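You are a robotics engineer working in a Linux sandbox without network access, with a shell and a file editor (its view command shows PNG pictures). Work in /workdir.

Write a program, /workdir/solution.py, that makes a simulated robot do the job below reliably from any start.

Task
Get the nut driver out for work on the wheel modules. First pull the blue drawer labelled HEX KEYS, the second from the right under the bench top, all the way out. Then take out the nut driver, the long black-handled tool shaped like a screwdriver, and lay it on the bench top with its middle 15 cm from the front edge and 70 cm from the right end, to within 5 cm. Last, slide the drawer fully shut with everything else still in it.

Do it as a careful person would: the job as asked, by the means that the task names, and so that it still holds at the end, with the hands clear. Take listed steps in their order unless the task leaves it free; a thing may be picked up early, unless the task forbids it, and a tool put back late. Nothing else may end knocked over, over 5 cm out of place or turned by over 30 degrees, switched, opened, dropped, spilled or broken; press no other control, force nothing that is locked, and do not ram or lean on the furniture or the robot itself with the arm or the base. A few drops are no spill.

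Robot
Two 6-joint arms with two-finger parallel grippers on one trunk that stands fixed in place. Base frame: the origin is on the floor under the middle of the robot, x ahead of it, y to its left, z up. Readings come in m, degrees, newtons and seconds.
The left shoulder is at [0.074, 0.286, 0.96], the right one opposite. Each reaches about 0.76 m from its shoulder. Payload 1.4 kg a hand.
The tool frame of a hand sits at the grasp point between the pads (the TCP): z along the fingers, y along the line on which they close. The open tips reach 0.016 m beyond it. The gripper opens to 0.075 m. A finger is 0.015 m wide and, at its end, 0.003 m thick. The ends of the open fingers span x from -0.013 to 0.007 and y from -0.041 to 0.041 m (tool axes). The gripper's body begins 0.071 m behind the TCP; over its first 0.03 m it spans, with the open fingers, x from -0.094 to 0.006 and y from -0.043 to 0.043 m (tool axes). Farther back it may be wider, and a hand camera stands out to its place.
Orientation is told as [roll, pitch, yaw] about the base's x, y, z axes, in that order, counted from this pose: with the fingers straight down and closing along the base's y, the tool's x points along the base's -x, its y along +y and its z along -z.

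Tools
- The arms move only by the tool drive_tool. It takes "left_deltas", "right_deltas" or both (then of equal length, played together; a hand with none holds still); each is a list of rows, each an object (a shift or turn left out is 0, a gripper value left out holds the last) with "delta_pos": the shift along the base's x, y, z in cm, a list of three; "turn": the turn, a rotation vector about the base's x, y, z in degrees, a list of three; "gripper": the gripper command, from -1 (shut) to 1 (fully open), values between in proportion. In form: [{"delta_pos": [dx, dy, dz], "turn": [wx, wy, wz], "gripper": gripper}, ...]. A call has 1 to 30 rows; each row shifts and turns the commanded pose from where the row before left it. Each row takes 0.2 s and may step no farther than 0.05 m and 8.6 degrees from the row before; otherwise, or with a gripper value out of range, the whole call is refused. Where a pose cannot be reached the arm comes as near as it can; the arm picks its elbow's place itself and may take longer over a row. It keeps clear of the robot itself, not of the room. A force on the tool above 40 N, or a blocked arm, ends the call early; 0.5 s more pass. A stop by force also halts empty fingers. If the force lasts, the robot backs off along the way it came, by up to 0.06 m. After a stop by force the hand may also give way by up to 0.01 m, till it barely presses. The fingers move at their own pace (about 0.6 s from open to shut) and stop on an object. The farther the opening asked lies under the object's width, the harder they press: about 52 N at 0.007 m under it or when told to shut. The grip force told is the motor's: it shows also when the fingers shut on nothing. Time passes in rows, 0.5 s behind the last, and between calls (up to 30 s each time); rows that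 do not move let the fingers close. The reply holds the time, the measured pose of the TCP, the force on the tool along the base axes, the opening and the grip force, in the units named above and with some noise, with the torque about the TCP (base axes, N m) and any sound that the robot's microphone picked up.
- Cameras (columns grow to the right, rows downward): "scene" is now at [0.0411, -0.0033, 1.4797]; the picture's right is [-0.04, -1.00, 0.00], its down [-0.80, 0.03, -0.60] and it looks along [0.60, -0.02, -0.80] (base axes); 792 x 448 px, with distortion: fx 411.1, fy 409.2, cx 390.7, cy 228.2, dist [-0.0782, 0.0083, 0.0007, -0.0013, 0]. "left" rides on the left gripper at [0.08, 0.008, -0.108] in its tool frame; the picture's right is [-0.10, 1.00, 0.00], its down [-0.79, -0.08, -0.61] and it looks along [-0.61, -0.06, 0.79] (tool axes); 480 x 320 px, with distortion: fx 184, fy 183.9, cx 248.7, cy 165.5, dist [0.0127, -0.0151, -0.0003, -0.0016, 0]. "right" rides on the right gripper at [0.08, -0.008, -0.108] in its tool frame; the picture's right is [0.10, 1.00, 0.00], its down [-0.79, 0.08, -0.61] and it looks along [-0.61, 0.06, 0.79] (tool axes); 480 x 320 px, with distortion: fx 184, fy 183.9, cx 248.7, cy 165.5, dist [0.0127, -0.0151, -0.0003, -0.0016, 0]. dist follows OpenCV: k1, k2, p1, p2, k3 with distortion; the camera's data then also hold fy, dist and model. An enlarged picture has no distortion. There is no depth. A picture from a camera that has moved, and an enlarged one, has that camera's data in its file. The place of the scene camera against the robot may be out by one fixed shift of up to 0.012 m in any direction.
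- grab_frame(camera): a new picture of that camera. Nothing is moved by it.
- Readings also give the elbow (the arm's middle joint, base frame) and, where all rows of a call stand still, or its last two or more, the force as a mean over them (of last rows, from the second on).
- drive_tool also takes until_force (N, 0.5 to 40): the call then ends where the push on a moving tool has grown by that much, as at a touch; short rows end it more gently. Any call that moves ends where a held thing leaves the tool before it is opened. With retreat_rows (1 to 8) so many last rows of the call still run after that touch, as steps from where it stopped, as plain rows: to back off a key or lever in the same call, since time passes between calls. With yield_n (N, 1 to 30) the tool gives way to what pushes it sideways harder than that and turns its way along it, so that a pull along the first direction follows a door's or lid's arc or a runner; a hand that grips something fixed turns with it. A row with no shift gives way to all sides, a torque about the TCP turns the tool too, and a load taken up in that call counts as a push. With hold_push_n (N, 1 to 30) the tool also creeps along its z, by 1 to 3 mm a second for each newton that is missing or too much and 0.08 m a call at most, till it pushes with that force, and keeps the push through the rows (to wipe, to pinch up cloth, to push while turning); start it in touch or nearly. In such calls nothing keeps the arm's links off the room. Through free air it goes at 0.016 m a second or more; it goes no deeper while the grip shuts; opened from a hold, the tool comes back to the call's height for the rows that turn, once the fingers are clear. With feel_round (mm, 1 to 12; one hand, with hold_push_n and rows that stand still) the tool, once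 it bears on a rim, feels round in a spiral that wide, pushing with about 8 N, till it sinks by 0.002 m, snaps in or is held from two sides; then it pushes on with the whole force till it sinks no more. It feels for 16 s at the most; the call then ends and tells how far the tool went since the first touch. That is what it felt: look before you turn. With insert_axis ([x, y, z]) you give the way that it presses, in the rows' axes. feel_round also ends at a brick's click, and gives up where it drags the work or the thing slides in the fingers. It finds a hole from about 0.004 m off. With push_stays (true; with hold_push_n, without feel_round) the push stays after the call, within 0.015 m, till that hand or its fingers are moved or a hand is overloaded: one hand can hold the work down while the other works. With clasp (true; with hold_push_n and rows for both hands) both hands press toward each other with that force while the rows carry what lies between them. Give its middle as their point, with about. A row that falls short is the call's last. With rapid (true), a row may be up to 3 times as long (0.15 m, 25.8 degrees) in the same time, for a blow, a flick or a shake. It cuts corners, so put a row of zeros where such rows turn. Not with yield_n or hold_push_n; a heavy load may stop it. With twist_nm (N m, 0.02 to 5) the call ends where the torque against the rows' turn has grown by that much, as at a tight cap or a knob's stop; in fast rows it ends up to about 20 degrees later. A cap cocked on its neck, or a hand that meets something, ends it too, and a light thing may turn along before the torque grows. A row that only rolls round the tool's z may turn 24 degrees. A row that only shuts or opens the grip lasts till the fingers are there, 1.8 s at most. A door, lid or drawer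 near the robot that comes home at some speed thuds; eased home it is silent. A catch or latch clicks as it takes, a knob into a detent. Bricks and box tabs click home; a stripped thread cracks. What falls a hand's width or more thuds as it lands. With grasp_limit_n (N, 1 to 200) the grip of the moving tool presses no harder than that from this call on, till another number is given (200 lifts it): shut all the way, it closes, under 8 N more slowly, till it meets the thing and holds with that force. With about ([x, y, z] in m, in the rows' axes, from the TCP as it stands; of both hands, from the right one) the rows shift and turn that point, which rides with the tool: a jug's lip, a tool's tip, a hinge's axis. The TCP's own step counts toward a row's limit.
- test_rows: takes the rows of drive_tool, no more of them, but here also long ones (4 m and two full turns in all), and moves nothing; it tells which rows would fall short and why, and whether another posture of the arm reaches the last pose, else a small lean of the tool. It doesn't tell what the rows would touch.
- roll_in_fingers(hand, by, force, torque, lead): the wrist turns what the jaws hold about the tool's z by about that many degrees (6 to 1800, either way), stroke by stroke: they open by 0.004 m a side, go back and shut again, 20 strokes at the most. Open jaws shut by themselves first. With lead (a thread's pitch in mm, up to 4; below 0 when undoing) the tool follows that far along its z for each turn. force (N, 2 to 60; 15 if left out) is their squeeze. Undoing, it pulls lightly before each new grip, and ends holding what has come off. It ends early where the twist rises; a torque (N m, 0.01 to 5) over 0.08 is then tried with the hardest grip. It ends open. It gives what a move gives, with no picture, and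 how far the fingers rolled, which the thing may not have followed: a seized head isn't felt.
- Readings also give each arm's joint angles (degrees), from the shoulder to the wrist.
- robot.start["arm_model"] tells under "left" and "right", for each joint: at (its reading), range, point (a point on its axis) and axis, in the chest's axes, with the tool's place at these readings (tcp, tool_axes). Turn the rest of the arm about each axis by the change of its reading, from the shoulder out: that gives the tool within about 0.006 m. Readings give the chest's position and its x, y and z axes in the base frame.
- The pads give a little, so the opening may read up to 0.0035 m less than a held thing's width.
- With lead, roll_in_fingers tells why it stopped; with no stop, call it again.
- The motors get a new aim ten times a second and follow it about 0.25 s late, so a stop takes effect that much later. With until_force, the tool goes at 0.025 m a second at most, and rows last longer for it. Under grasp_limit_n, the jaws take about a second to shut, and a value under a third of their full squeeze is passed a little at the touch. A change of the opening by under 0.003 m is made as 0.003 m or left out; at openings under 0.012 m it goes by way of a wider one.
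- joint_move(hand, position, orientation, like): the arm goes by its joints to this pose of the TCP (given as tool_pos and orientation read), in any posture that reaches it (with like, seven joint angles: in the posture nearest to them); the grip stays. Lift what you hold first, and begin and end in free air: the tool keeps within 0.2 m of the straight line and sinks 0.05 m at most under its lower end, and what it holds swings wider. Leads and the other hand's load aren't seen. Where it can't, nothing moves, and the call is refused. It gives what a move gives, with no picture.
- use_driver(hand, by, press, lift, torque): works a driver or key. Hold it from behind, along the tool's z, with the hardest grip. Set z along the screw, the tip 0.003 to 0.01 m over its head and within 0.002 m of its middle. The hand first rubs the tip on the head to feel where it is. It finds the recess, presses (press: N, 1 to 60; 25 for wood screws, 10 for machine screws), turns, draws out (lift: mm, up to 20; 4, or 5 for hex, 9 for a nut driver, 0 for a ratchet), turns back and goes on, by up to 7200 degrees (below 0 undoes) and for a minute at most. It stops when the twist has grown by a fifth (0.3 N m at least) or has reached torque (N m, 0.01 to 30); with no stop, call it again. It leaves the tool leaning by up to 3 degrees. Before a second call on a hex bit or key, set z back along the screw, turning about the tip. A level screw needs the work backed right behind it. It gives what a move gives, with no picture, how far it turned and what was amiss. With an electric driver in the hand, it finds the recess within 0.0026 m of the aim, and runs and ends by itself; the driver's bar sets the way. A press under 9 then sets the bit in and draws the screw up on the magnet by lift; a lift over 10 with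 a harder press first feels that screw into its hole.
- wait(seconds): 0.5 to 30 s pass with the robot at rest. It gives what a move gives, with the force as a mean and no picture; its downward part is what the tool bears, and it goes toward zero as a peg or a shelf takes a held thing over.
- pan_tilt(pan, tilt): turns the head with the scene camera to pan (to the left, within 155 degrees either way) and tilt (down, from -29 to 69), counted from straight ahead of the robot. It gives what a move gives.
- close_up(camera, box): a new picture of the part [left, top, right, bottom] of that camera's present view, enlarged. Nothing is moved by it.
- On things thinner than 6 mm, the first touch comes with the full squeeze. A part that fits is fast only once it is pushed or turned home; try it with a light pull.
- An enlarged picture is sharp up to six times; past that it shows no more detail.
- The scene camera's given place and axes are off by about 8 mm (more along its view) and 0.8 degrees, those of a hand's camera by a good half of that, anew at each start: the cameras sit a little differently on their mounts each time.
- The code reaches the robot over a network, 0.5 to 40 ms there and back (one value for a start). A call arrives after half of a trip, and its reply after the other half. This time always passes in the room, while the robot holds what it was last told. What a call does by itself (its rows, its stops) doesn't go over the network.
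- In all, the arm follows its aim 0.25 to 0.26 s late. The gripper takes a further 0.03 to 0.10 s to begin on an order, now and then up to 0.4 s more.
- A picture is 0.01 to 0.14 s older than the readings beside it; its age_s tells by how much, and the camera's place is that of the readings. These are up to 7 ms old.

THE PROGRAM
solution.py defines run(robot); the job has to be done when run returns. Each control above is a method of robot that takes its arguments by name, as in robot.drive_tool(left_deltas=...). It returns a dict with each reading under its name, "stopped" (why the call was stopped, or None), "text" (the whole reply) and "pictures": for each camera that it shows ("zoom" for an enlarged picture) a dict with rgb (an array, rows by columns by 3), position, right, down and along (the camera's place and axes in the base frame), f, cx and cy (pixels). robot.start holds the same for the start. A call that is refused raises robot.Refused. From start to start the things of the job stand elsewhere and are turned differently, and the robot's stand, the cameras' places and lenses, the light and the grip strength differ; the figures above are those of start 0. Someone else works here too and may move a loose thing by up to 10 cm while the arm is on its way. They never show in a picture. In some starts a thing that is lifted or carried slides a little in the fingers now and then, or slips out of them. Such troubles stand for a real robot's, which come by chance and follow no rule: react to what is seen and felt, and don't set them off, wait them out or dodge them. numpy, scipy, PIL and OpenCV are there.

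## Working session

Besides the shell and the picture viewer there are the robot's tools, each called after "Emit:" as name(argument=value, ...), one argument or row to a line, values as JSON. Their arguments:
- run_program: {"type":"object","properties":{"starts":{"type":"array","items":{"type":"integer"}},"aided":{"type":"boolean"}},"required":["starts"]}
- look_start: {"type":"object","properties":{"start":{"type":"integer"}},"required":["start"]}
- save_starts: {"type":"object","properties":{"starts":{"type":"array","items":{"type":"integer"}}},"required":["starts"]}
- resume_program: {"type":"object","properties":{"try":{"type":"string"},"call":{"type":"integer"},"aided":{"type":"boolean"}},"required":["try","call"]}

Start 0 reads:
time: 0.0
left_tool_pos: [0.2681, 0.0587, 1.0208]
left_orientation: [0.0, -0.6, -0.1]
left_contact_force: [0.1, 0.2, 0.1]
left_wrist_torque: [-0.02, 0.0, -0.02]
left_finger_gap: 0.0751
left_finger_force: 0.1
left_joint angles: [44.0, 17.6, 0.0, 74.7, 87.2, 90.4, 43.9]
left_elbow: [0.1319, 0.2309, 1.212]
right_tool_pos: [0.2294, -0.4978, 1.0194]
right_orientation: [-0.7, -0.1, 0.0]
right_contact_force: [-0.4, 0.1, -0.7]
right_wrist_torque: [-0.02, 0.0, 0.03]
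right_finger_gap: 0.0751
right_finger_force: 0.1
right_joint angles: [-42.5, 4.1, 0.0, 91.4, 83.9, 90.5, -42.5]
right_elbow: [0.089, -0.3263, 1.223]
chest position: [-0.0, -0.0001, 0.96]
chest axes: [[1.0, 0.0002, 0.0], [-0.0002, 1.0, 0.0], [0.0, 0.0, 1.0]]
head pan, tilt: [-2.2, 53.3]
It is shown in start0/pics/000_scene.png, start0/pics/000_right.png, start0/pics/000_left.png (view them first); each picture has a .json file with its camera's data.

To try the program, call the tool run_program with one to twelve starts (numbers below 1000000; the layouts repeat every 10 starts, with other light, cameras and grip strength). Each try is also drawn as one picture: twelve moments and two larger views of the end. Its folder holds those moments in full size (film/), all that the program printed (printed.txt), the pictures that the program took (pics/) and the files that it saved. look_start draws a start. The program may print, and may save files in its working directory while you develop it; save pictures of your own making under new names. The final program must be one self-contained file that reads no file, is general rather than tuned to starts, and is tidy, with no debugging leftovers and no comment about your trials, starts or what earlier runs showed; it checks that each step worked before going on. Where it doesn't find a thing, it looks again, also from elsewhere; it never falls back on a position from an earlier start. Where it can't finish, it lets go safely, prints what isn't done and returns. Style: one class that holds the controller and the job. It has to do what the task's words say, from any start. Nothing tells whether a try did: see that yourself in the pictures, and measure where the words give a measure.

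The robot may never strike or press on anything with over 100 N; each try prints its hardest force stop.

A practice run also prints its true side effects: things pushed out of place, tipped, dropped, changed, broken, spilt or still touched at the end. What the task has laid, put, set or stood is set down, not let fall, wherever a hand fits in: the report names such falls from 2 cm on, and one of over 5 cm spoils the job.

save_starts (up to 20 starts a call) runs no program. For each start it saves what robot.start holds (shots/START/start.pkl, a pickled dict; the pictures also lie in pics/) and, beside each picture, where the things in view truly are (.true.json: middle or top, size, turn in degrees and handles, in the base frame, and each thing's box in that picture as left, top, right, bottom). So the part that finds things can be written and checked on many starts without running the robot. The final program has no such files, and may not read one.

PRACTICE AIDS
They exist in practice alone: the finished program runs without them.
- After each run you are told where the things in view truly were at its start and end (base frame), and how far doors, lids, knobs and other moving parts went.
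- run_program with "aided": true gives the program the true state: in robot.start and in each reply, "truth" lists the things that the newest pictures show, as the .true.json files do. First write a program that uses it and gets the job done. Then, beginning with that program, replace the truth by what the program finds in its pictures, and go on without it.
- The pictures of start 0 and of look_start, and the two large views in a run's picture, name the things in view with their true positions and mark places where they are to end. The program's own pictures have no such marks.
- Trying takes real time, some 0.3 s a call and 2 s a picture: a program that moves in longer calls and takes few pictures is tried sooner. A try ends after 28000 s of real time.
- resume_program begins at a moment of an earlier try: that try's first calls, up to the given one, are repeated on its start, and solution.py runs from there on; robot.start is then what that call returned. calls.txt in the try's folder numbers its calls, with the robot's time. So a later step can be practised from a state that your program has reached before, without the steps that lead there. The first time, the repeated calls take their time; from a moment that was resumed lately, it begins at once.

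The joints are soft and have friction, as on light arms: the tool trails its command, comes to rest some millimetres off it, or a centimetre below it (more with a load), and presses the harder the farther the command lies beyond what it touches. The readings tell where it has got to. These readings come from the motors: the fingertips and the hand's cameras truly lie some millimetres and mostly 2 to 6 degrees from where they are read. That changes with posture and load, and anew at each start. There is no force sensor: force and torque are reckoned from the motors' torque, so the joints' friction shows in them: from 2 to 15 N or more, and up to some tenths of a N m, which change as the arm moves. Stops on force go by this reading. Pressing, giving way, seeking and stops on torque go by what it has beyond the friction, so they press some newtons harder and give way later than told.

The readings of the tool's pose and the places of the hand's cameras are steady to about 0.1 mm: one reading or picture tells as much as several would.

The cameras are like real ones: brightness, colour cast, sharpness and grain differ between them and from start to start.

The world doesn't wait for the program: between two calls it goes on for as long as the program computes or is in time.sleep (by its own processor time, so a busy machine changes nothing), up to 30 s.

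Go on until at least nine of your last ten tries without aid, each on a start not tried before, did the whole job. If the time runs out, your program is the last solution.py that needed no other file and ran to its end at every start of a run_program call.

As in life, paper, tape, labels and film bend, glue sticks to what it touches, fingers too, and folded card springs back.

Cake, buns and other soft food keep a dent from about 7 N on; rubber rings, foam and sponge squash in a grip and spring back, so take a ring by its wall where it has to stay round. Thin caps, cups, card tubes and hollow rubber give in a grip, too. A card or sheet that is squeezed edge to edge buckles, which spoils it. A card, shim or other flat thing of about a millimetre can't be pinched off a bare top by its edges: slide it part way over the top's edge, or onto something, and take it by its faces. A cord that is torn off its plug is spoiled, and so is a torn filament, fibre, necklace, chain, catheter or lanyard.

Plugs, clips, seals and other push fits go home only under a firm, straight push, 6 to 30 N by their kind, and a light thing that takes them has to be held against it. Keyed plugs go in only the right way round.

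```bash
cd /workdir; ls -laR . | head -50; cat start0/pics/*.json
```

```text
.:
total 16
drwxr-xr-x  4 agent agent 4096 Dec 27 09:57 .
drwxr-xr-x 22 root  root  4096 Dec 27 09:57 ..
drwxr-xr-x  2 agent agent 4096 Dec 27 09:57 pics
drwxr-xr-x  3 agent agent 4096 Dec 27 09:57 start0

./pics:
total 8
drwxr-xr-x 2 agent agent 4096 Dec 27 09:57 .
drwxr-xr-x 4 agent agent 4096 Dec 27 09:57 ..

./start0:
total 12
drwxr-xr-x 3 agent agent 4096 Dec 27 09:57 .
drwxr-xr-x 4 agent agent 4096 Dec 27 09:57 ..
drwxr-xr-x 2 agent agent 4096 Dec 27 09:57 pics

./start0/pics:
total 980
drwxr-xr-x 2 agent agent   4096 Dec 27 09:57 .
drwxr-xr-x 3 agent agent   4096 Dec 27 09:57 ..
-rw-r--r-- 1 agent agent    272 Jan  1  1970 000_left.json
-rw-r--r-- 1 agent agent 225953 Jan  1  1970 000_left.png
-rw-r--r-- 1 agent agent    277 Jan  1  1970 000_right.json
-rw-r--r-- 1 agent agent 227045 Jan  1  1970 000_right.png
-rw-r--r-- 1 agent agent    279 Jan  1  1970 000_scene.json
-rw-r--r-- 1 agent agent 523010 Jan  1  1970 000_scene.png
{"position": [0.1876, 0.0657, 1.1277], "right": [0.1007, 0.995, 0.0], "down": [0.7806, -0.079, 0.62], "along": [0.6168, -0.0624, -0.7847], "f": 184.0, "cx": 248.7, "cy": 165.5, "fy": 183.9, "dist": [0.0127, -0.0151, -0.0003, -0.0016, 0], "model": "radial", "age_s": 0.105}{"position": [0.1495, -0.5048, 1.1275], "right": [-0.0959, 0.9952, -0.0144], "down": [0.7866, 0.0846, 0.6116], "along": [0.61, 0.0474, -0.791], "f": 184.0, "cx": 248.7, "cy": 165.5, "fy": 183.9, "dist": [0.0127, -0.0151, -0.0003, -0.0016, 0], "model": "radial", "age_s": 0.116}{"position": [0.0411, -0.0033, 1.4797], "right": [-0.0379, -0.9993, 0.0], "down": [-0.8017, 0.0304, -0.5969], "along": [0.5965, -0.0226, -0.8023], "f": 411.1, "cx": 390.7, "cy": 228.2, "fy": 409.2, "dist": [-0.0782, 0.0083, 0.0007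, -0.0013, 0], "model": "radial", "age_s": 0.104}
```

View /workdir/start0/pics/000_scene.png

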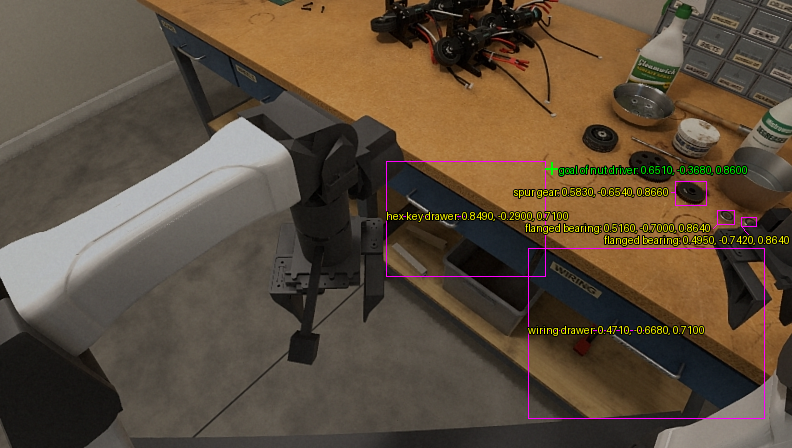

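View /workdir/start0/pics/000_right.png

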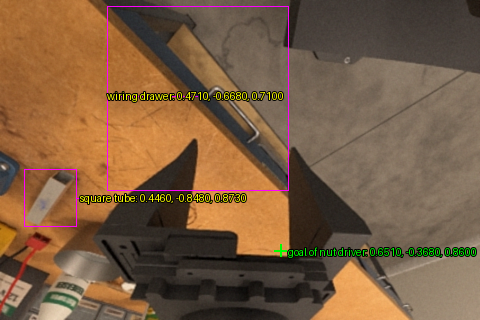

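View /workdir/start0/pics/000_left.png

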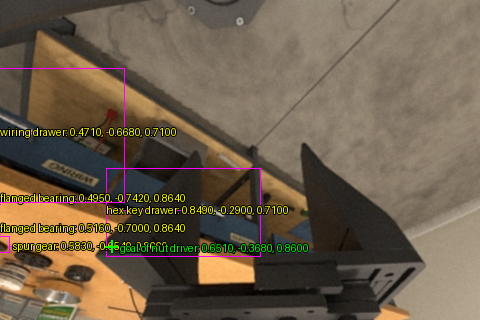

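Emit:
save_starts(
  starts=[0,1,2,3,4,5,6,7,8,9,10,11,12,13,14,15,16,17,18,19],
)

```text
shots/0: start.pkl, pics/000_scene.true.json, pics/000_right.true.json, pics/000_left.true.json
shots/1: start.pkl, pics/000_scene.true.json, pics/000_right.true.json, pics/000_left.true.json
shots/2: start.pkl, pics/000_scene.true.json, pics/000_right.true.json, pics/000_left.true.json
shots/3: start.pkl, pics/000_scene.true.json, pics/000_right.true.json, pics/000_left.true.json
shots/4: start.pkl, pics/000_scene.true.json, pics/000_right.true.json, pics/000_left.true.json
shots/5: start.pkl, pics/000_scene.true.json, pics/000_right.true.json, pics/000_left.true.json
shots/6: start.pkl, pics/000_scene.true.json, pics/000_right.true.json, pics/000_left.true.json
shots/7: start.pkl, pics/000_scene.true.json, pics/000_right.true.json, pics/000_left.true.json
shots/8: start.pkl, pics/000_scene.true.json, pics/000_right.true.json, pics/000_left.true.json
shots/9: start.pkl, pics/000_scene.true.json, pics/000_right.true.json, pics/000_left.true.json
shots/10: start.pkl, pics/000_scene.true.json, pics/000_right.true.json, pics/000_left.true.json
shots/11: start.pkl, pics/000_scene.true.json, pics/000_right.true.json, pics/000_left.true.json
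shots/12: start.pkl, pics/000_scene.true.json, pics/000_right.true.json, pics/000_left.true.json
shots/13: start.pkl, pics/000_scene.true.json, pics/000_right.true.json, pics/000_left.true.json
shots/14: start.pkl, pics/000_scene.true.json, pics/000_right.true.json, pics/000_left.true.json
shots/15: start.pkl, pics/000_scene.true.json, pics/000_right.true.json, pics/000_left.true.json
shots/16: start.pkl, pics/000_scene.true.json, pics/000_right.true.json, pics/000_left.true.json
shots/17: start.pkl, pics/000_scene.true.json, pics/000_right.true.json, pics/000_left.true.json
shots/18: start.pkl, pics/000_scene.true.json, pics/000_right.true.json, pics/000_left.true.json
shots/19: start.pkl, pics/000_scene.true.json, pics/000_right.true.json, pics/000_left.true.json
```

Emit:
look_start(
  start=1,
)

```text
time: 0.0
left_tool_pos: [0.3052, 0.3002, 1.0205]
left_orientation: [0.4, 0.1, -0.5]
left_contact_force: [0.4, -0.9, 0.0]
left_wrist_torque: [-0.03, 0.0, 0.0]
left_finger_gap: 0.075
left_finger_force: 0.1
left_joint angles: [0.2, 4.4, 0.0, 90.8, 84.9, 90.4, -0.3]
left_elbow: [0.1, 0.3, 1.2229]
right_tool_pos: [0.3109, -0.2426, 1.0203]
right_orientation: [0.1, 0.1, -0.1]
right_contact_force: [0.8, -0.8, 0.0]
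right_wrist_torque: [-0.02, 0.01, 0.01]
right_finger_gap: 0.075
right_finger_force: 0.0
right_joint angles: [10.9, 6.8, 0.0, 88.2, 85.0, 89.9, 11.0]
right_elbow: [0.1098, -0.2901, 1.2221]
chest position: [-0.0, -0.0, 0.9599]
chest axes: [[1.0, 0.0002, 0.0], [-0.0002, 1.0, 0.0], [0.0, 0.0, 1.0]]
head pan, tilt: [-7.7, 51.5]
pictures: runs/002_start1/pics/000_scene.png, runs/002_start1/pics/000_right.png, runs/002_start1/pics/000_left.png
```

```bash
cd /workdir; cat shots/0/pics/000_scene.true.json; echo; python3 -c "
import pickle
d=pickle.load(open('shots/0/start.pkl','rb'))
for k,v in d.items():
    if k=='pictures':
        for c,p in v.items(): print(c,{a:(b if a!='rgb' else b.shape) for a,b in p.items()})
    else: print(k,repr(v))
"; nproc; free -g; python3 -c "import cv2,scipy,numpy;print(cv2.__version__,scipy.__version__,numpy.__version__)"; pip list 2>/dev/null
```

```text
{"time_s": 0.0, "things": [{"name": "hex key drawer", "centre": [0.849, -0.29, 0.71], "handles": [[0.673, -0.114, 0.724]], "moves": "slides", "axis": [-0.71, 0.71, 0.0], "now": 0.0, "shut_open": [0.0, 0.4], "box": [386, 161, 545, 276]}, {"name": "workbench right end", "top": [0.46, -0.629, 0.86], "size": [0.72, 0.36], "yaw": -135.0}, {"name": "flanged bearing", "centre": [0.516, -0.7, 0.864], "size": [0.03, 0.03, 0.009], "yaw": -55.0, "tilt": 0, "foot_top_z": [0.86, 0.869], "box": [717, 210, 734, 224]}, {"name": "flanged bearing", "centre": [0.495, -0.742, 0.864], "size": [0.03, 0.03, 0.009], "yaw": -35.0, "tilt": 0, "foot_top_z": [0.86, 0.869], "box": [741, 217, 756, 226]}, {"name": "spur gear", "centre": [0.583, -0.654, 0.866], "size": [0.058, 0.058, 0.012], "yaw": 173.0, "tilt": 0, "foot_top_z": [0.86, 0.872], "box": [675, 181, 706, 205]}, {"name": "wiring drawer", "centre": [0.471, -0.668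, 0.71], "handles": [[0.295, -0.493, 0.724]], "moves": "slides", "axis": [-0.71, 0.71, 0.0], "now": 0.0, "shut_open": [0.0, 0.4], "box": [528, 248, 764, 418]}, {"name": "square tube", "centre": [0.446, -0.848, 0.873], "size": [0.025, 0.16, 0.025], "yaw": -133.0, "tilt": 0, "foot_top_z": [0.86, 0.885]}]}
stopped None
text 'time: 0.0\nleft_tool_pos: [0.2681, 0.0587, 1.0208]\nleft_orientation: [0.0, -0.6, -0.1]\nleft_contact_force: [0.1, 0.2, 0.1]\nleft_wrist_torque: [-0.02, 0.0, -0.02]\nleft_finger_gap: 0.0751\nleft_finger_force: 0.1\nleft_joint angles: [44.0, 17.6, 0.0, 74.7, 87.2, 90.4, 43.9]\nleft_elbow: [0.1319, 0.2309, 1.212]\nright_tool_pos: [0.2294, -0.4978, 1.0194]\nright_orientation: [-0.7, -0.1, 0.0]\nright_contact_force: [-0.4, 0.1, -0.7]\nright_wrist_torque: [-0.02, 0.0, 0.03]\nright_finger_gap: 0.0751\nright_finger_force: 0.1\nright_joint angles: [-42.5, 4.1, 0.0, 91.4, 83.9, 90.5, -42.5]\nright_elbow: [0.089, -0.3263, 1.223]\nchest position: [-0.0, -0.0001, 0.96]\nchest axes: [[1.0, 0.0002, 0.0], [-0.0002, 1.0, 0.0], [0.0, 0.0, 1.0]]\nhead pan, tilt: [-2.2, 53.3]'
time 0.0
left_tool_pos [0.2681, 0.0587, 1.0208]
left_orientation [0.0, -0.6, -0.1]
left_contact_force [0.1, 0.2, 0.1]
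left_wrist_torque [-0.02, 0.0, -0.02]
left_finger_gap 0.0751
left_finger_force 0.1
left_joint angles [44.0, 17.6, 0.0, 74.7, 87.2, 90.4, 43.9]
left_elbow [0.1319, 0.2309, 1.212]
right_tool_pos [0.2294, -0.4978, 1.0194]
right_orientation [-0.7, -0.1, 0.0]
right_contact_force [-0.4, 0.1, -0.7]
right_wrist_torque [-0.02, 0.0, 0.03]
right_finger_gap 0.0751
right_finger_force 0.1
right_joint angles [-42.5, 4.1, 0.0, 91.4, 83.9, 90.5, -42.5]
right_elbow [0.089, -0.3263, 1.223]
chest position [-0.0, -0.0001, 0.96]
chest axes [[1.0, 0.0002, 0.0], [-0.0002, 1.0, 0.0], [0.0, 0.0, 1.0]]
head pan, tilt [-2.2, 53.3]
scene {'position': array([ 0.0411, -0.0033,  1.4797]), 'right': array([-0.0379, -0.9993,  0.    ]), 'down': array([-0.8017,  0.0304, -0.5969]), 'along': array([ 0.5965, -0.0226, -0.8023]), 'f': 411.1, 'cx': 390.7, 'cy': 228.2, 'fy': 409.2, 'dist': array([-0.0782,  0.0083,  0.0007, -0.0013,  0.    ]), 'model': 'radial', 'age_s': 0.104, 'rgb': (448, 792, 3)}
right {'position': array([ 0.1495, -0.5048,  1.1275]), 'right': array([-0.0959,  0.9952, -0.0144]), 'down': array([0.7866, 0.0846, 0.6116]), 'along': array([ 0.61  ,  0.0474, -0.791 ]), 'f': 184.0, 'cx': 248.7, 'cy': 165.5, 'fy': 183.9, 'dist': array([ 0.0127, -0.0151, -0.0003, -0.0016,  0.    ]), 'model': 'radial', 'age_s': 0.116, 'rgb': (320, 480, 3)}
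left {'position': array([0.1876, 0.0657, 1.1277]), 'right': array([0.1007, 0.995 , 0.    ]), 'down': array([ 0.7806, -0.079 ,  0.62  ]), 'along': array([ 0.6168, -0.0624, -0.7847]), 'f': 184.0, 'cx': 248.7, 'cy': 165.5, 'fy': 183.9, 'dist': array([ 0.0127, -0.0151, -0.0003, -0.0016,  0.    ]), 'model': 'radial', 'age_s': 0.105, 'rgb': (320, 480, 3)}
arm_model {'left': {'at': [43.97, 17.63, 0.0, 74.73, 87.23, 90.42, 43.86], 'range': [[-148.0, 173.0], [-88.0, 118.0], [0.0, 0.0], [2.0, 175.0], [-88.0, 88.0], [2.0, 178.0], [-118.0, 118.0]], 'point': [[0.06, 0.3, -0.0409], [0.0744, 0.2861, 0.0], [0.0744, 0.2861, 0.0], [0.1319, 0.2306, 0.2516], [0.3099, 0.0589, 0.3015], [0.3387, 0.0311, 0.2278], [0.3106, 0.0586, 0.1922]], 'axis': [[0.0, 0.0, -1.0], [0.6943, 0.7197, 0.0], [0.0, 0.0, 0.0], [0.6943, 0.7197, 0.0], [0.6943, 0.7197, 0.0], [0.7197, -0.6943, 0.0072], [-0.0103, -0.0003, 0.9999]], 'slides': [False, False, False, False, False, False, False], 'tcp': [0.268, 0.0587, 0.0608], 'tool_axes': [[-0.9999, 0.0019, -0.0103], [0.0019, 1.0, 0.0003], [0.0103, 0.0003, -0.9999]]}, 'right': {'at': [-42.5, 4.11, 0.0, 91.38, 83.94, 90.49, -42.5], 'range': [[-148.0, 173.0], [-88.0, 118.0], [0.0, 0.0], [2.0, 175.0], [-88.0, 88.0], [2.0, 178.0], [-118.0, 118.0]], 'point': [[0.06, -0.3, -0.0409], [0.0748, -0.3135, 0.0], [0.0748, -0.3135, 0.0], [0.0887, -0.3263, 0.2633], [0.2727, -0.4949, 0.2996], [0.3024, -0.5221, 0.226], [0.2733, -0.4959, 0.1903]], 'axis': [[0.0, 0.0, 1.0], [0.6756, 0.7372, 0.0], [0.0, 0.0, 0.0], [0.6756, 0.7372, 0.0], [0.6756, 0.7372, 0.0], [-0.7372, 0.6756, -0.01], [0.0016, -0.0131, -0.9999]], 'slides': [False, False, False, False, False, False, False], 'tcp': [0.2295, -0.4976, 0.0593], 'tool_axes': [[-1.0, 0.0001, -0.0016], [0.0001, 0.9999, -0.0131], [0.0016, -0.0131, -0.9999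]]}}
2
               total        used        free      shared  buff/cache   available
Mem:               3           0           3           0           0           3
Swap:              0           0           0
4.12.0 1.16.1 2.3.5
```

```bash
cd /workdir; python3 -c "
from PIL import Image
ims=[Image.open(f'shots/{i}/pics/000_scene.png') for i in range(10)]
W=Image.new('RGB',(792*2,448*3))
for i in range(6): W.paste(ims[i],((i%2)*792,(i//2)*448))
W.save('m1.png')
W=Image.new('RGB',(792*2,448*2))
for i in range(4): W.paste(ims[6+i],((i%2)*792,(i//2)*448))
W.save('m2.png')
"
```

```text
(no output)
```

View /workdir/m1.png

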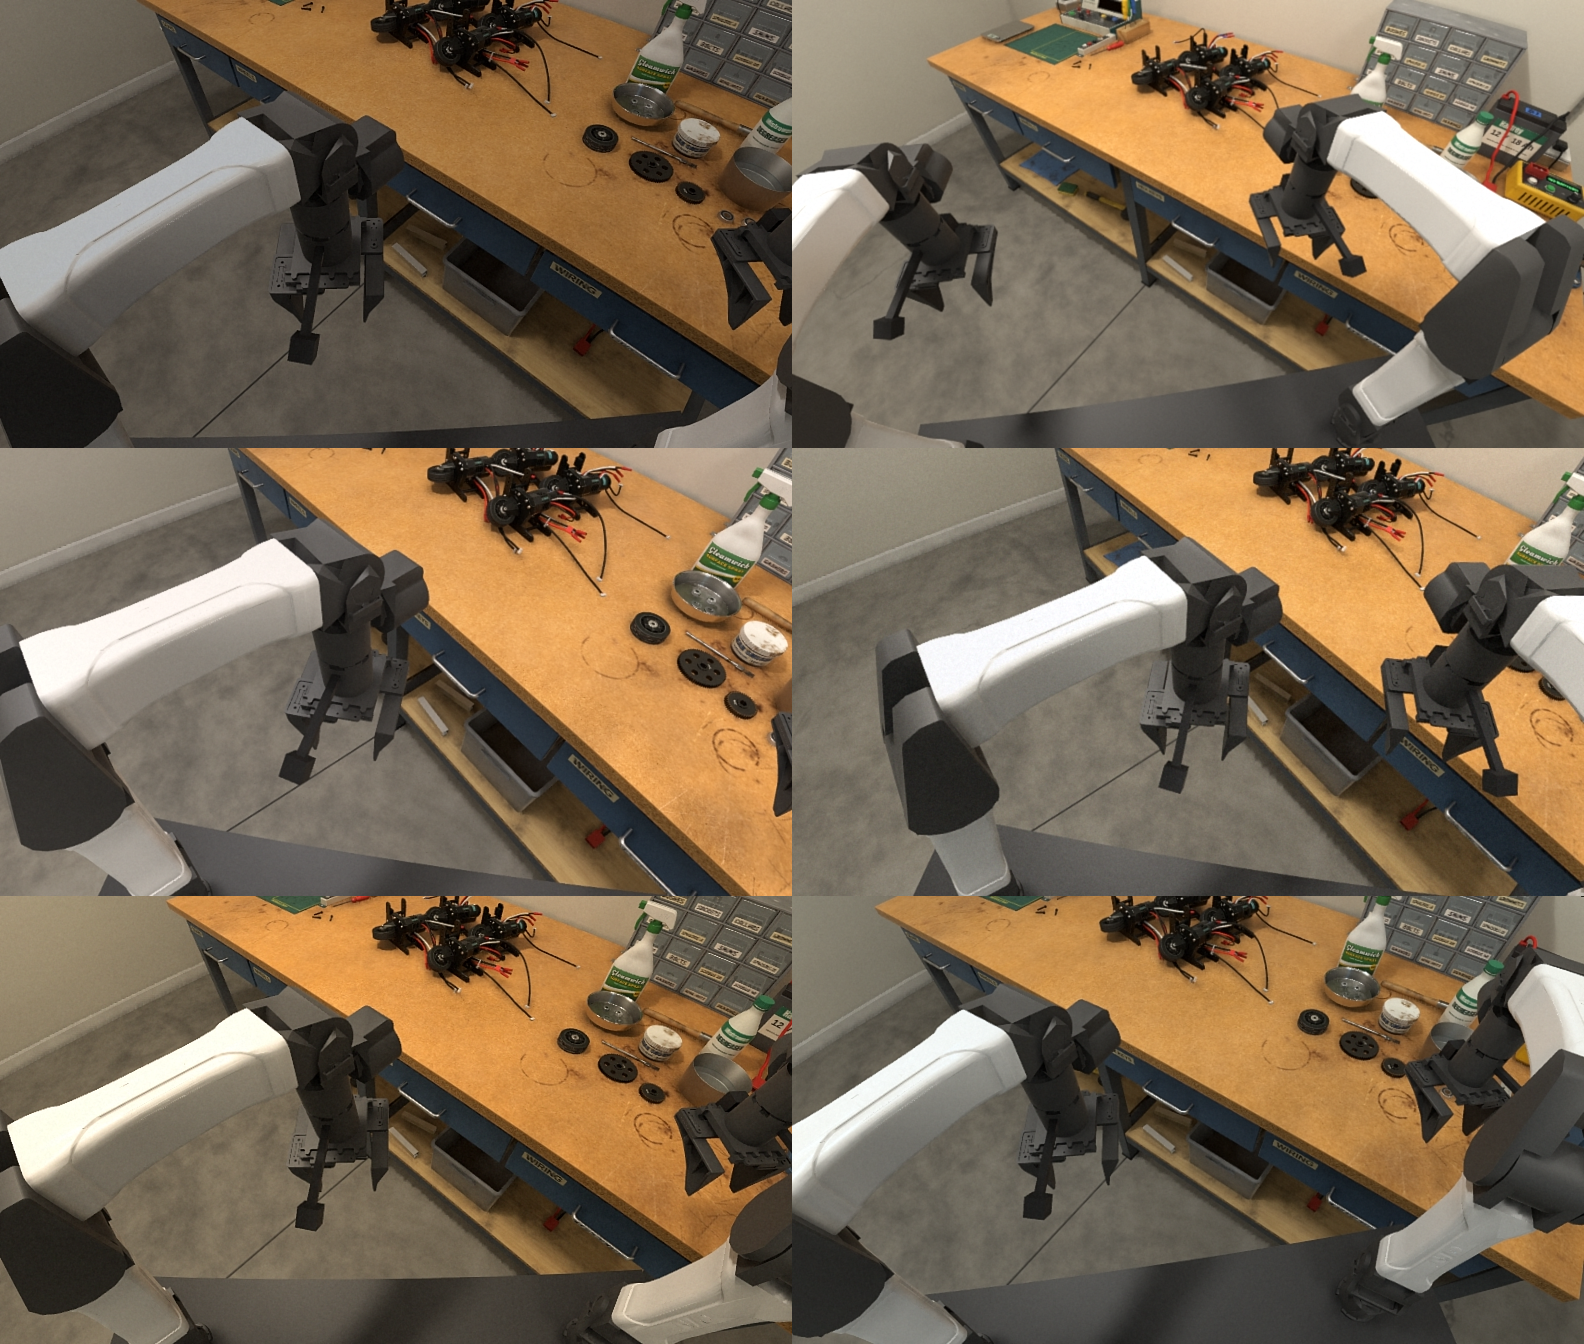

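View /workdir/m2.png

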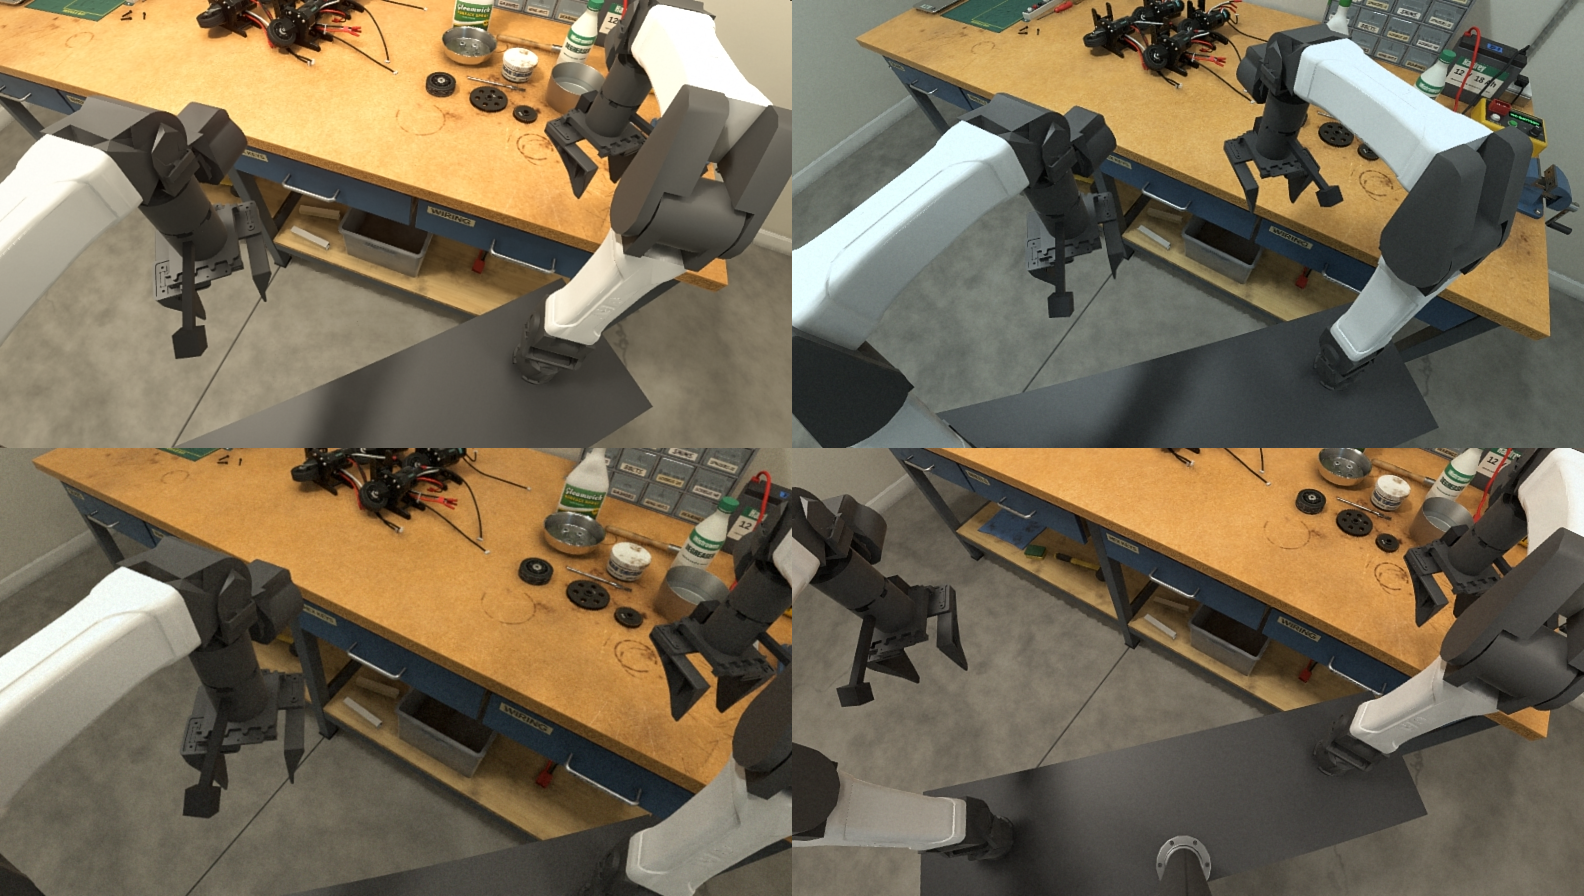

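```bash
cd /workdir; python3 -c "
import json,pickle,numpy as np
for i in range(20):
    th={}
    for c in ['scene','left','right']:
        for t in json.load(open(f'shots/{i}/pics/000_{c}.true.json'))['things']:
            th[t['name']]=t
    d=pickle.load(open(f'shots/{i}/start.pkl','rb'))
    h=th['hex key drawer']; w=th.get('workbench right end',{})
    print(i,h['centre'],h['handles'],h['axis'],h['shut_open'],w.get('top'),w.get('size'),w.get('yaw'),d['head pan, tilt'],d['left_tool_pos'],d['right_tool_pos'],d['pictures']['scene']['position'],d['pictures']['scene']['f'],d['pictures']['scene']['rgb'].shape,d['pictures']['left']['f'])
    if i<10: print('    ',list(th))
"
```

```text
0 [0.849, -0.29, 0.71] [[0.673, -0.114, 0.724]] [-0.71, 0.71, 0.0] [0.0, 0.4] [0.46, -0.629, 0.86] [0.72, 0.36] -135.0 [-2.2, 53.3] [0.2681, 0.0587, 1.0208] [0.2294, -0.4978, 1.0194] [ 0.0411 -0.0033  1.4797] 411.1 (448, 792, 3) 184.0
     ['hex key drawer', 'workbench right end', 'flanged bearing', 'spur gear', 'wiring drawer', 'square tube']
1 [0.778, -0.29, 0.71] [[0.602, -0.114, 0.724]] [-0.71, 0.71, 0.0] [0.0, 0.4] [0.389, -0.629, 0.86] [0.72, 0.36] -135.0 [-7.7, 51.5] [0.3052, 0.3002, 1.0205] [0.3109, -0.2426, 1.0203] [ 0.0428 -0.012   1.4826] 329.6 (448, 792, 3) 184.0
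     ['hex key drawer', 'workbench right end']
2 [0.778, -0.219, 0.71] [[0.602, -0.044, 0.724]] [-0.71, 0.71, 0.0] [0.0, 0.4] [0.389, -0.559, 0.86] [0.72, 0.36] -135.0 [8.7, 53.7] [0.2535, 0.1017, 1.0205] [0.2475, -0.475, 1.0177] [0.0398 0.0132 1.4792] 406.1 (448, 792, 3) 184.0
     ['hex key drawer', 'workbench right end', 'flanged bearing', 'spur gear', 'square tube', 'wiring drawer', 'big spur gear', 'wash tub', 'grease brush']
3 [0.849, -0.29, 0.71] [[0.673, -0.114, 0.724]] [-0.71, 0.71, 0.0] [0.0, 0.4] [0.46, -0.629, 0.86] [0.72, 0.36] -135.0 [8.5, 53.1] [0.2678, 0.0584, 1.021] [0.3077, -0.2459, 1.0201] [0.0406 0.013  1.4801] 394.1 (448, 792, 3) 184.0
     ['hex key drawer', 'workbench right end']
4 [0.814, -0.255, 0.71] [[0.638, -0.079, 0.724]] [-0.71, 0.71, 0.0] [0.0, 0.4] [0.424, -0.594, 0.86] [0.72, 0.36] -135.0 [-0.7, 54.5] [0.2642, 0.067, 1.0198] [0.2394, -0.4889, 1.0192] [ 3.9600e-02 -1.0000e-03  1.4778e+00] 353.0 (448, 792, 3) 184.0
     ['hex key drawer', 'workbench right end', 'flanged bearing', 'spur gear', 'wiring drawer', 'square tube', 'big spur gear', 'wash tub']
5 [0.778, -0.219, 0.71] [[0.602, -0.044, 0.724]] [-0.71, 0.71, 0.0] [0.0, 0.4] [0.389, -0.559, 0.86] [0.72, 0.36] -135.0 [-8.9, 56.6] [0.2567, 0.0956, 1.02] [0.2508, -0.4797, 1.0186] [ 0.0359 -0.0128  1.4748] 363.7 (448, 792, 3) 184.0
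     ['hex key drawer', 'workbench right end', 'flanged bearing', 'spur gear', 'square tube', 'wiring drawer', 'big spur gear', 'wash tub', 'grease brush']
6 [0.814, -0.255, 0.71] [[0.638, -0.079, 0.724]] [-0.71, 0.71, 0.0] [0.0, 0.4] [0.424, -0.594, 0.86] [0.72, 0.36] -135.0 [-23.6, 57.4] [0.2641, 0.0746, 1.0209] [0.2387, -0.4888, 1.0182] [ 0.0289 -0.0327  1.4738] 377.7 (448, 792, 3) 184.0
     ['hex key drawer', 'workbench right end', 'flanged bearing', 'spur gear', 'wiring drawer', 'square tube', 'big spur gear', 'wash tub']
7 [0.778, -0.29, 0.71] [[0.602, -0.114, 0.724]] [-0.71, 0.71, 0.0] [0.0, 0.4] [0.389, -0.629, 0.86] [0.72, 0.36] -135.0 [-15.1, 57.8] [0.2671, 0.0606, 1.0209] [0.3258, -0.2602, 1.0206] [ 0.0323 -0.0211  1.4731] 334.5 (448, 792, 3) 184.0
     ['hex key drawer', 'workbench right end']
8 [0.814, -0.255, 0.71] [[0.638, -0.079, 0.724]] [-0.71, 0.71, 0.0] [0.0, 0.4] [0.424, -0.594, 0.86] [0.72, 0.36] -135.0 [-10.9, 52.9] [0.2588, 0.0892, 1.022] [0.2393, -0.4895, 1.0183] [ 0.0402 -0.0166  1.4803] 414.5 (448, 792, 3) 184.0
     ['hex key drawer', 'workbench right end', 'flanged bearing', 'spur gear', 'wiring drawer', 'square tube', 'big spur gear', 'wash tub']
9 [0.778, -0.29, 0.71] [[0.602, -0.114, 0.724]] [-0.71, 0.71, 0.0] [0.0, 0.4] [0.389, -0.629, 0.86] [0.72, 0.36] -135.0 [-13.0, 66.2] [0.3059, 0.3023, 1.0194] [0.2219, -0.4998, 1.0199] [ 0.0205 -0.0153  1.4622] 330.5 (448, 792, 3) 184.0
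     ['hex key drawer', 'workbench right end', 'flanged bearing', 'spur gear', 'wiring drawer', 'square tube', 'big spur gear', 'wash tub']
10 [0.849, -0.29, 0.71] [[0.673, -0.114, 0.724]] [-0.71, 0.71, 0.0] [0.0, 0.4] [0.46, -0.629, 0.86] [0.72, 0.36] -135.0 [10.5, 44.8] [0.2585, 0.0839, 1.0207] [0.2298, -0.498, 1.0185] [0.0498 0.0177 1.4935] 338.2 (448, 792, 3) 184.0
11 [0.778, -0.29, 0.71] [[0.602, -0.114, 0.724]] [-0.71, 0.71, 0.0] [0.0, 0.4] [0.389, -0.629, 0.86] [0.72, 0.36] -135.0 [-22.5, 61.6] [0.2661, 0.0631, 1.0209] [0.2969, -0.2592, 1.02] [ 0.0238 -0.0289  1.468 ] 357.9 (448, 792, 3) 184.0
12 [0.778, -0.219, 0.71] [[0.602, -0.044, 0.724]] [-0.71, 0.71, 0.0] [0.0, 0.4] [0.389, -0.559, 0.86] [0.72, 0.36] -135.0 [-1.8, 65.0] [0.2579, 0.087, 1.0209] [0.2498, -0.4785, 1.0182] [ 0.0241 -0.0021  1.4636] 378.7 (448, 792, 3) 184.0
13 [0.849, -0.29, 0.71] [[0.673, -0.114, 0.724]] [-0.71, 0.71, 0.0] [0.0, 0.4] [0.46, -0.629, 0.86] [0.72, 0.36] -135.0 [11.0, 48.4] [0.2662, 0.0655, 1.0208] [0.3232, -0.2673, 1.0202] [0.0456 0.0178 1.4875] 360.5 (448, 792, 3) 184.0
14 [0.814, -0.255, 0.71] [[0.638, -0.079, 0.724]] [-0.71, 0.71, 0.0] [0.0, 0.4] [0.424, -0.594, 0.86] [0.72, 0.36] -135.0 [-8.9, 61.2] [0.267, 0.0537, 1.019] [0.2391, -0.4876, 1.0195] [ 0.0292 -0.0117  1.4685] 384.1 (448, 792, 3) 184.0
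15 [0.778, -0.219, 0.71] [[0.602, -0.044, 0.724]] [-0.71, 0.71, 0.0] [0.0, 0.4] [0.389, -0.559, 0.86] [0.72, 0.36] -135.0 [-19.3, 49.8] [0.2497, 0.1101, 1.0205] [0.2478, -0.4756, 1.0186] [ 0.0406 -0.0304  1.4853] 355.2 (448, 792, 3) 184.0
16 [0.814, -0.255, 0.71] [[0.638, -0.079, 0.724]] [-0.71, 0.71, 0.0] [0.0, 0.4] [0.424, -0.594, 0.86] [0.72, 0.36] -135.0 [-24.3, 52.2] [0.264, 0.0674, 1.0214] [0.274, -0.1906, 1.0201] [ 0.0348 -0.0365  1.4814] 334.8 (448, 792, 3) 184.0
17 [0.778, -0.29, 0.71] [[0.602, -0.114, 0.724]] [-0.71, 0.71, 0.0] [0.0, 0.4] [0.389, -0.629, 0.86] [0.72, 0.36] -135.0 [7.0, 65.3] [0.2641, 0.0734, 1.0207] [0.2979, -0.2581, 1.02] [0.0232 0.0085 1.4632] 344.5 (448, 792, 3) 184.0
18 [0.813, -0.255, 0.71] [[0.638, -0.079, 0.724]] [-0.71, 0.71, 0.0] [0.0, 0.4] [0.424, -0.594, 0.86] [0.72, 0.36] -135.0 [7.6, 54.3] [0.261, 0.0843, 1.022] [0.3204, -0.2305, 1.0204] [0.0392 0.0114 1.4783] 364.7 (448, 792, 3) 184.0
19 [0.778, -0.29, 0.71] [[0.602, -0.114, 0.724]] [-0.71, 0.71, 0.0] [0.0, 0.4] [0.389, -0.629, 0.86] [0.72, 0.36] -135.0 [-15.7, 56.0] [0.2632, 0.0753, 1.0207] [0.3131, -0.2391, 1.0201] [ 0.0345 -0.0226  1.4758] 361.3 (448, 792, 3) 184.0
```

View /workdir/runs/002_start1/pics/000_scene.png

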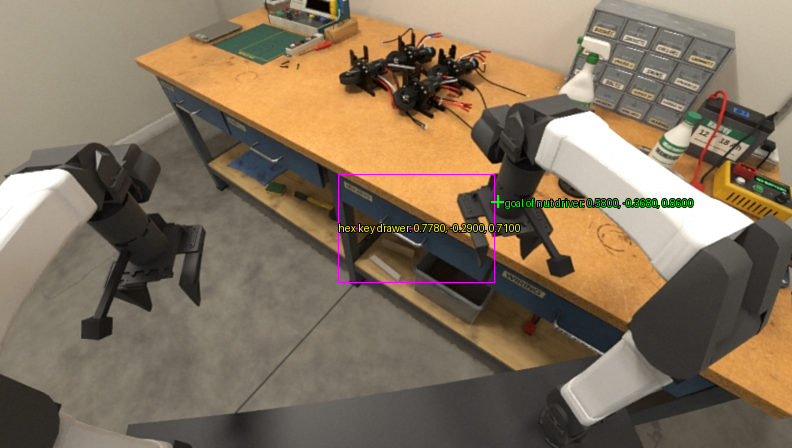

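```bash
mkdir -p /workdir/dev; cd /workdir/dev; cat > kin.py <<'E'
import pickle, numpy as np
from scipy.spatial.transform import Rotation as Rot
from scipy.optimize import least_squares
D=pickle.load(open('/workdir/shots/1/start.pkl','rb'))
R0=np.diag([-1.,1,-1])
class Arm:
    def __init__(s,side,d=D):
        m=d['arm_model'][side]; s.at=np.array(m['at']); s.rng=np.array(m['range']); s.pt=np.array(m['point'])+[0,0,0.96]; s.ax=np.array(m['axis'])
        s.tcp=np.array(m['tcp'])+[0,0,.96]; s.R=np.array(m['tool_axes']).T
        s.idx=[0,1,3,4,5,6]
    def fk(s,q,full=False):
        R=np.eye(3); t=np.zeros(3); pts=[]
        for i in s.idx:
            pts.append(R@s.pt[i]+t)
            a=s.ax[i]/np.linalg.norm(s.ax[i])
            Ri=Rot.from_rotvec(a*np.radians(q[i]-s.at[i])).as_matrix()
            t=t+R@(s.pt[i]-Ri@s.pt[i]); R=R@Ri
        if full: return R@s.tcp+t,R@s.R,np.array(pts)
        return R@s.tcp+t,R@s.R
    def ik(s,p,R,q0=None,margin=1):
        q0=s.at.copy() if q0 is None else np.array(q0,float)
        def f(x):
            q=q0.copy(); q[s.idx]=x
            pp,RR=s.fk(q)
            return np.r_[(pp-p)*1000,Rot.from_matrix(RR@R.T).as_rotvec()*200]
        lo=s.rng[s.idx,0]+margin; hi=s.rng[s.idx,1]-margin
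        r=least_squares(f,np.clip(q0[s.idx],lo+.01,hi-.01),bounds=(lo,hi))
        q=q0.copy(); q[s.idx]=r.x
        return q,np.linalg.norm(r.fun[:3]),np.degrees(np.linalg.norm(r.fun[3:])/200)
def frame(z,y):
    z=np.array(z,float);z/=np.linalg.norm(z);y=np.array(y,float);y=y-z*(y@z);y/=np.linalg.norm(y)
    return np.c_[np.cross(y,z),y,z]
E
cat > t1.py <<'E'
from kin import *
np.set_printoptions(precision=3,suppress=True,linewidth=200)
L=Arm('left');Rr=Arm('right')
print(L.at, L.fk(L.at,True))
d=np.array([.7071,-.7071,0]);u=np.array([.7071,.7071,0]);up=np.array([0,0,1.])
for name,A in (('L',L),('R',Rr)):
  for H in ([0.673,-0.114,0.724],[0.602,-0.044,0.724]):
    for pull in (0,0.1,0.2,0.4):
      out=[]
      for pitch in (0,15,30,45,60,75,90):
        for sg in (1,-1):
          a=np.radians(pitch); z=d*np.cos(a)-up*np.sin(a); y=sg*np.cross(u,z)
          R=frame(z,y); q,e,er=A.ik(np.array(H)-d*pull,R)
          out.append(f"{pitch}{'+' if sg>0 else '-'}:{e:.0f}/{er:.0f}")
      print(name,H,pull,' '.join(out))
E
python3 t1.py
```

```text
[ 0.24  4.39  0.   90.82 84.91 90.36 -0.3 ] (array([0.305, 0.3  , 1.02 ]), array([[-1.   ,  0.009, -0.002],
       [ 0.009,  1.   ,  0.006],
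       [ 0.002,  0.006, -1.   ]]), array([[0.06 , 0.3  , 0.919],
       [0.08 , 0.3  , 0.96 ],
       [0.1  , 0.3  , 1.223],
       [0.35 , 0.299, 1.261],
       [0.389, 0.299, 1.187],
       [0.349, 0.299, 1.151]]))
L [0.673, -0.114, 0.724] 0 0+:24/4 0-:11/2 15+:14/2 15-:0/0 30+:18/3 30-:3/0 45+:33/7 45-:22/4 60+:52/13 60-:44/11 75+:73/21 75-:66/18 90+:94/29 90-:88/27
L [0.673, -0.114, 0.724] 0.1 0+:0/0 0-:0/0 15+:0/0 15-:0/0 30+:0/0 30-:0/0 45+:0/0 45-:0/0 60+:1/0 60-:0/0 75+:24/8 75-:16/5 90+:48/16 90-:40/14
L [0.673, -0.114, 0.724] 0.2 0+:7/3 0-:16/8 15+:0/0 15-:0/0 30+:0/0 30-:0/0 45+:0/0 45-:0/0 60+:0/0 60-:0/0 75+:0/0 75-:0/0 90+:9/3 90-:0/0
L [0.673, -0.114, 0.724] 0.4 0+:21/16 0-:36/24 15+:8/6 15-:23/14 30+:0/0 30-:6/3 45+:0/0 45-:0/0 60+:0/0 60-:0/0 75+:0/0 75-:0/0 90+:0/0 90-:0/0
L [0.602, -0.044, 0.724] 0 0+:0/0 0-:0/0 15+:0/0 15-:0/0 30+:0/0 30-:0/0 45+:0/0 45-:0/0 60+:1/0 60-:0/0 75+:24/8 75-:16/5 90+:48/16 90-:40/14
L [0.602, -0.044, 0.724] 0.1 0+:7/3 0-:16/8 15+:0/0 15-:0/0 30+:0/0 30-:0/0 45+:0/0 45-:0/0 60+:0/0 60-:0/0 75+:0/0 75-:0/0 90+:9/3 90-:0/0
L [0.602, -0.044, 0.724] 0.2 0+:18/13 0-:31/19 15+:2/1 15-:12/7 30+:0/0 30-:0/0 45+:0/0 45-:0/0 60+:0/0 60-:0/0 75+:0/0 75-:0/0 90+:0/0 90-:0/0
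L [0.602, -0.044, 0.724] 0.4 0+:20/9 0-:49/24 15+:4/2 15-:36/17 30+:0/0 30-:20/9 45+:0/0 45-:5/2 60+:0/0 60-:4/1 75+:0/0 75-:0/0 90+:0/0 90-:0/0
R [0.673, -0.114, 0.724] 0 0+:34/9 0-:0/0 15+:27/8 15-:4/6 30+:28/9 30-:13/16 45+:32/11 45-:23/24 60+:39/13 60-:30/28 75+:48/16 75-:35/30 90+:58/20 90-:50/30
R [0.673, -0.114, 0.724] 0.1 0+:26/7 0-:0/0 15+:21/8 15-:7/11 30+:23/9 30-:17/22 45+:26/10 45-:30/31 60+:30/11 60-:40/36 75+:35/12 75-:43/37 90+:42/15 90-:47/35
R [0.673, -0.114, 0.724] 0.2 0+:23/9 0-:10/8 15+:25/12 15-:10/16 30+:27/11 30-:20/28 45+:27/10 45-:36/38 60+:28/10 60-:52/44 75+:29/10 75-:54/44 90+:33/11 90-:53/42
R [0.673, -0.114, 0.724] 0.4 0+:39/27 0-:32/26 15+:53/27 15-:32/29 30+:54/22 30-:30/38 45+:50/19 45-:27/50 60+:43/16 60-:23/63 75+:37/13 75-:77/62 90+:32/11 90-:75/58
R [0.602, -0.044, 0.724] 0 0+:26/6 0-:0/0 15+:21/8 15-:7/11 30+:23/9 30-:17/22 45+:26/9 45-:30/31 60+:29/11 60-:40/36 75+:35/12 75-:43/37 90+:42/15 90-:47/35
R [0.602, -0.044, 0.724] 0.1 0+:22/9 0-:10/8 15+:25/12 15-:10/16 30+:27/11 30-:20/28 45+:27/10 45-:36/38 60+:27/10 60-:52/44 75+:29/10 75-:54/44 90+:32/11 90-:52/42
R [0.602, -0.044, 0.724] 0.2 0+:25/18 0-:22/17 15+:36/19 15-:22/22 30+:38/16 30-:21/33 45+:35/13 45-:31/45 60+:32/12 60-:61/52 75+:30/11 75-:66/53 90+:29/10 90-:62/50
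R [0.602, -0.044, 0.724] 0.4 0+:60/35 0-:40/34 15+:72/35 15-:40/36 30+:75/30 30-:38/44 45+:68/26 45-:34/54 60+:59/21 60-:28/66 75+:50/18 75-:84/71 90+:42/15 90-:91/67
```

```bash
cd /workdir; cat > dev/base.py <<'E'
import pickle
import numpy as np
import cv2
from scipy.spatial.transform import Rotation as Rot
np.set_printoptions(precision=4,suppress=True,linewidth=200)
R0=np.diag([-1.,1,-1]); UP=np.array([0,0,1.])
def frame(z,y):
    z=np.array(z,float);z/=np.linalg.norm(z);y=np.array(y,float);y=y-z*(y@z);y/=np.linalg.norm(y)
    return np.c_[np.cross(y,z),y,z]
def rpy(R): return Rot.from_matrix(R@R0.T).as_euler('xyz',degrees=True)
def mat(o): return Rot.from_euler('xyz',o,degrees=True).as_matrix()@R0
class B:
    def __init__(s,robot):
        s.r=robot; s.last=robot.start; s.n=0; s.log=[]
    def call(s,name,**k):
        s.last=getattr(s.r,name)(**k); return s.last
    def pose(s,h): return np.array(s.last[h+'_tool_pos']),mat(s.last[h+'_orientation'])
    def show(s,tag,h):
        l=s.last
        print(tag,'t',l['time'],l[h+'_tool_pos'],l[h+'_orientation'],'F',l[h+'_contact_force'],'gap',l[h+'_finger_gap'],l[h+'_finger_force'],'q',l[h+'_joint angles'],l['stopped'])
    def go(s,h,p,R=None,grip=None,step=0.03,**k):
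        p0,R_0=s.pose(h); R=R_0 if R is None else R
        rv=np.degrees(Rot.from_matrix(R@R_0.T).as_rotvec()); dp=np.array(p)-p0
        n=int(max(1,np.ceil(np.linalg.norm(dp)/step),np.ceil(np.linalg.norm(rv)/7)))
        row={'delta_pos':(dp*100/n).tolist(),'turn':(rv/n).tolist()}
        if grip is not None: row['gripper']=grip
        while n>0:
            m=min(n,30); s.call('drive_tool',**{h+'_deltas':[row]*m},**k); n-=m
            if s.last['stopped']: break
        return s.last
    def jm(s,h,p,R,**k):
        return s.call('joint_move',hand=h,position=list(map(float,p)),orientation=rpy(R).tolist(),**k)
    def keep(s,tag,rep=None):
        rep=s.last if rep is None else rep
        pickle.dump(rep,open(f'{tag}.pkl','wb'))
E
cat > dev/e1.py <<'E'
def run(robot):
    b=B(robot)
    T={t['name']:t for t in robot.start['truth']}
    H=np.array(T['hex key drawer']['handles'][0]); n=np.array(T['hex key drawer']['axis']); n/=np.linalg.norm(n); d=-n; u=np.cross(UP,d)
    b.go('left',[0.25,0.42,1.02],R0); b.show('L','left'); print(list(b.last['pictures']), b.last['text'])
    b.go('left',[0.25,0.42,1.02],R0); b.show('L','left')
    b.call('drive_tool',left_deltas=[{}]*2); b.show('L still','left')
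    b.call('drive_tool',left_deltas=[{}]*2); b.show('L still','left')
    b.go('right',[0.22,-0.50,1.02],R0); b.show('R','right')
    b.call('pan_tilt',pan=-12,tilt=50); print(list(b.last['pictures']))
    r=b.call('grab_frame',camera='scene'); b.keep('a'); print(r.keys())
    c=r['pictures']['scene']
    v=H-c['position']; x=c['cx']+c['f']*(v@c['right'])/(v@c['along']); y=c['cy']+c['f']*(v@c['down'])/(v@c['along'])
    r=b.call('close_up',camera='scene',box=[int(x-100),int(y-60),int(x+100),int(y+60)]); b.keep('b')
    print({k:(v if k!='rgb' else v.shape) for k,v in r['pictures']['zoom'].items()})
    b.call('pan_tilt',pan=-70,tilt=42)
    r=b.call('grab_frame',camera='scene'); b.keep('c')
    b.call('pan_tilt',pan=0,tilt=52)
    a=np.radians(25); z=d*np.cos(a)-UP*np.sin(a); R=frame(z,-np.cross(u,z))
    b.jm('left',H-0.12*z,R); b.show('pre','left')
    b.call('grab_frame',camera='left'); b.keep('d')
    b.call('grab_frame',camera='scene'); b.keep('e')
    b.go('left',H-0.05*z,R); b.show('pre','left'); b.keep('f')
    r=b.call('close_up',camera='left',box=[120,60,360,220]); b.keep('g')
E
cat dev/base.py dev/e1.py > solution.py
```

```text
(no output)
```

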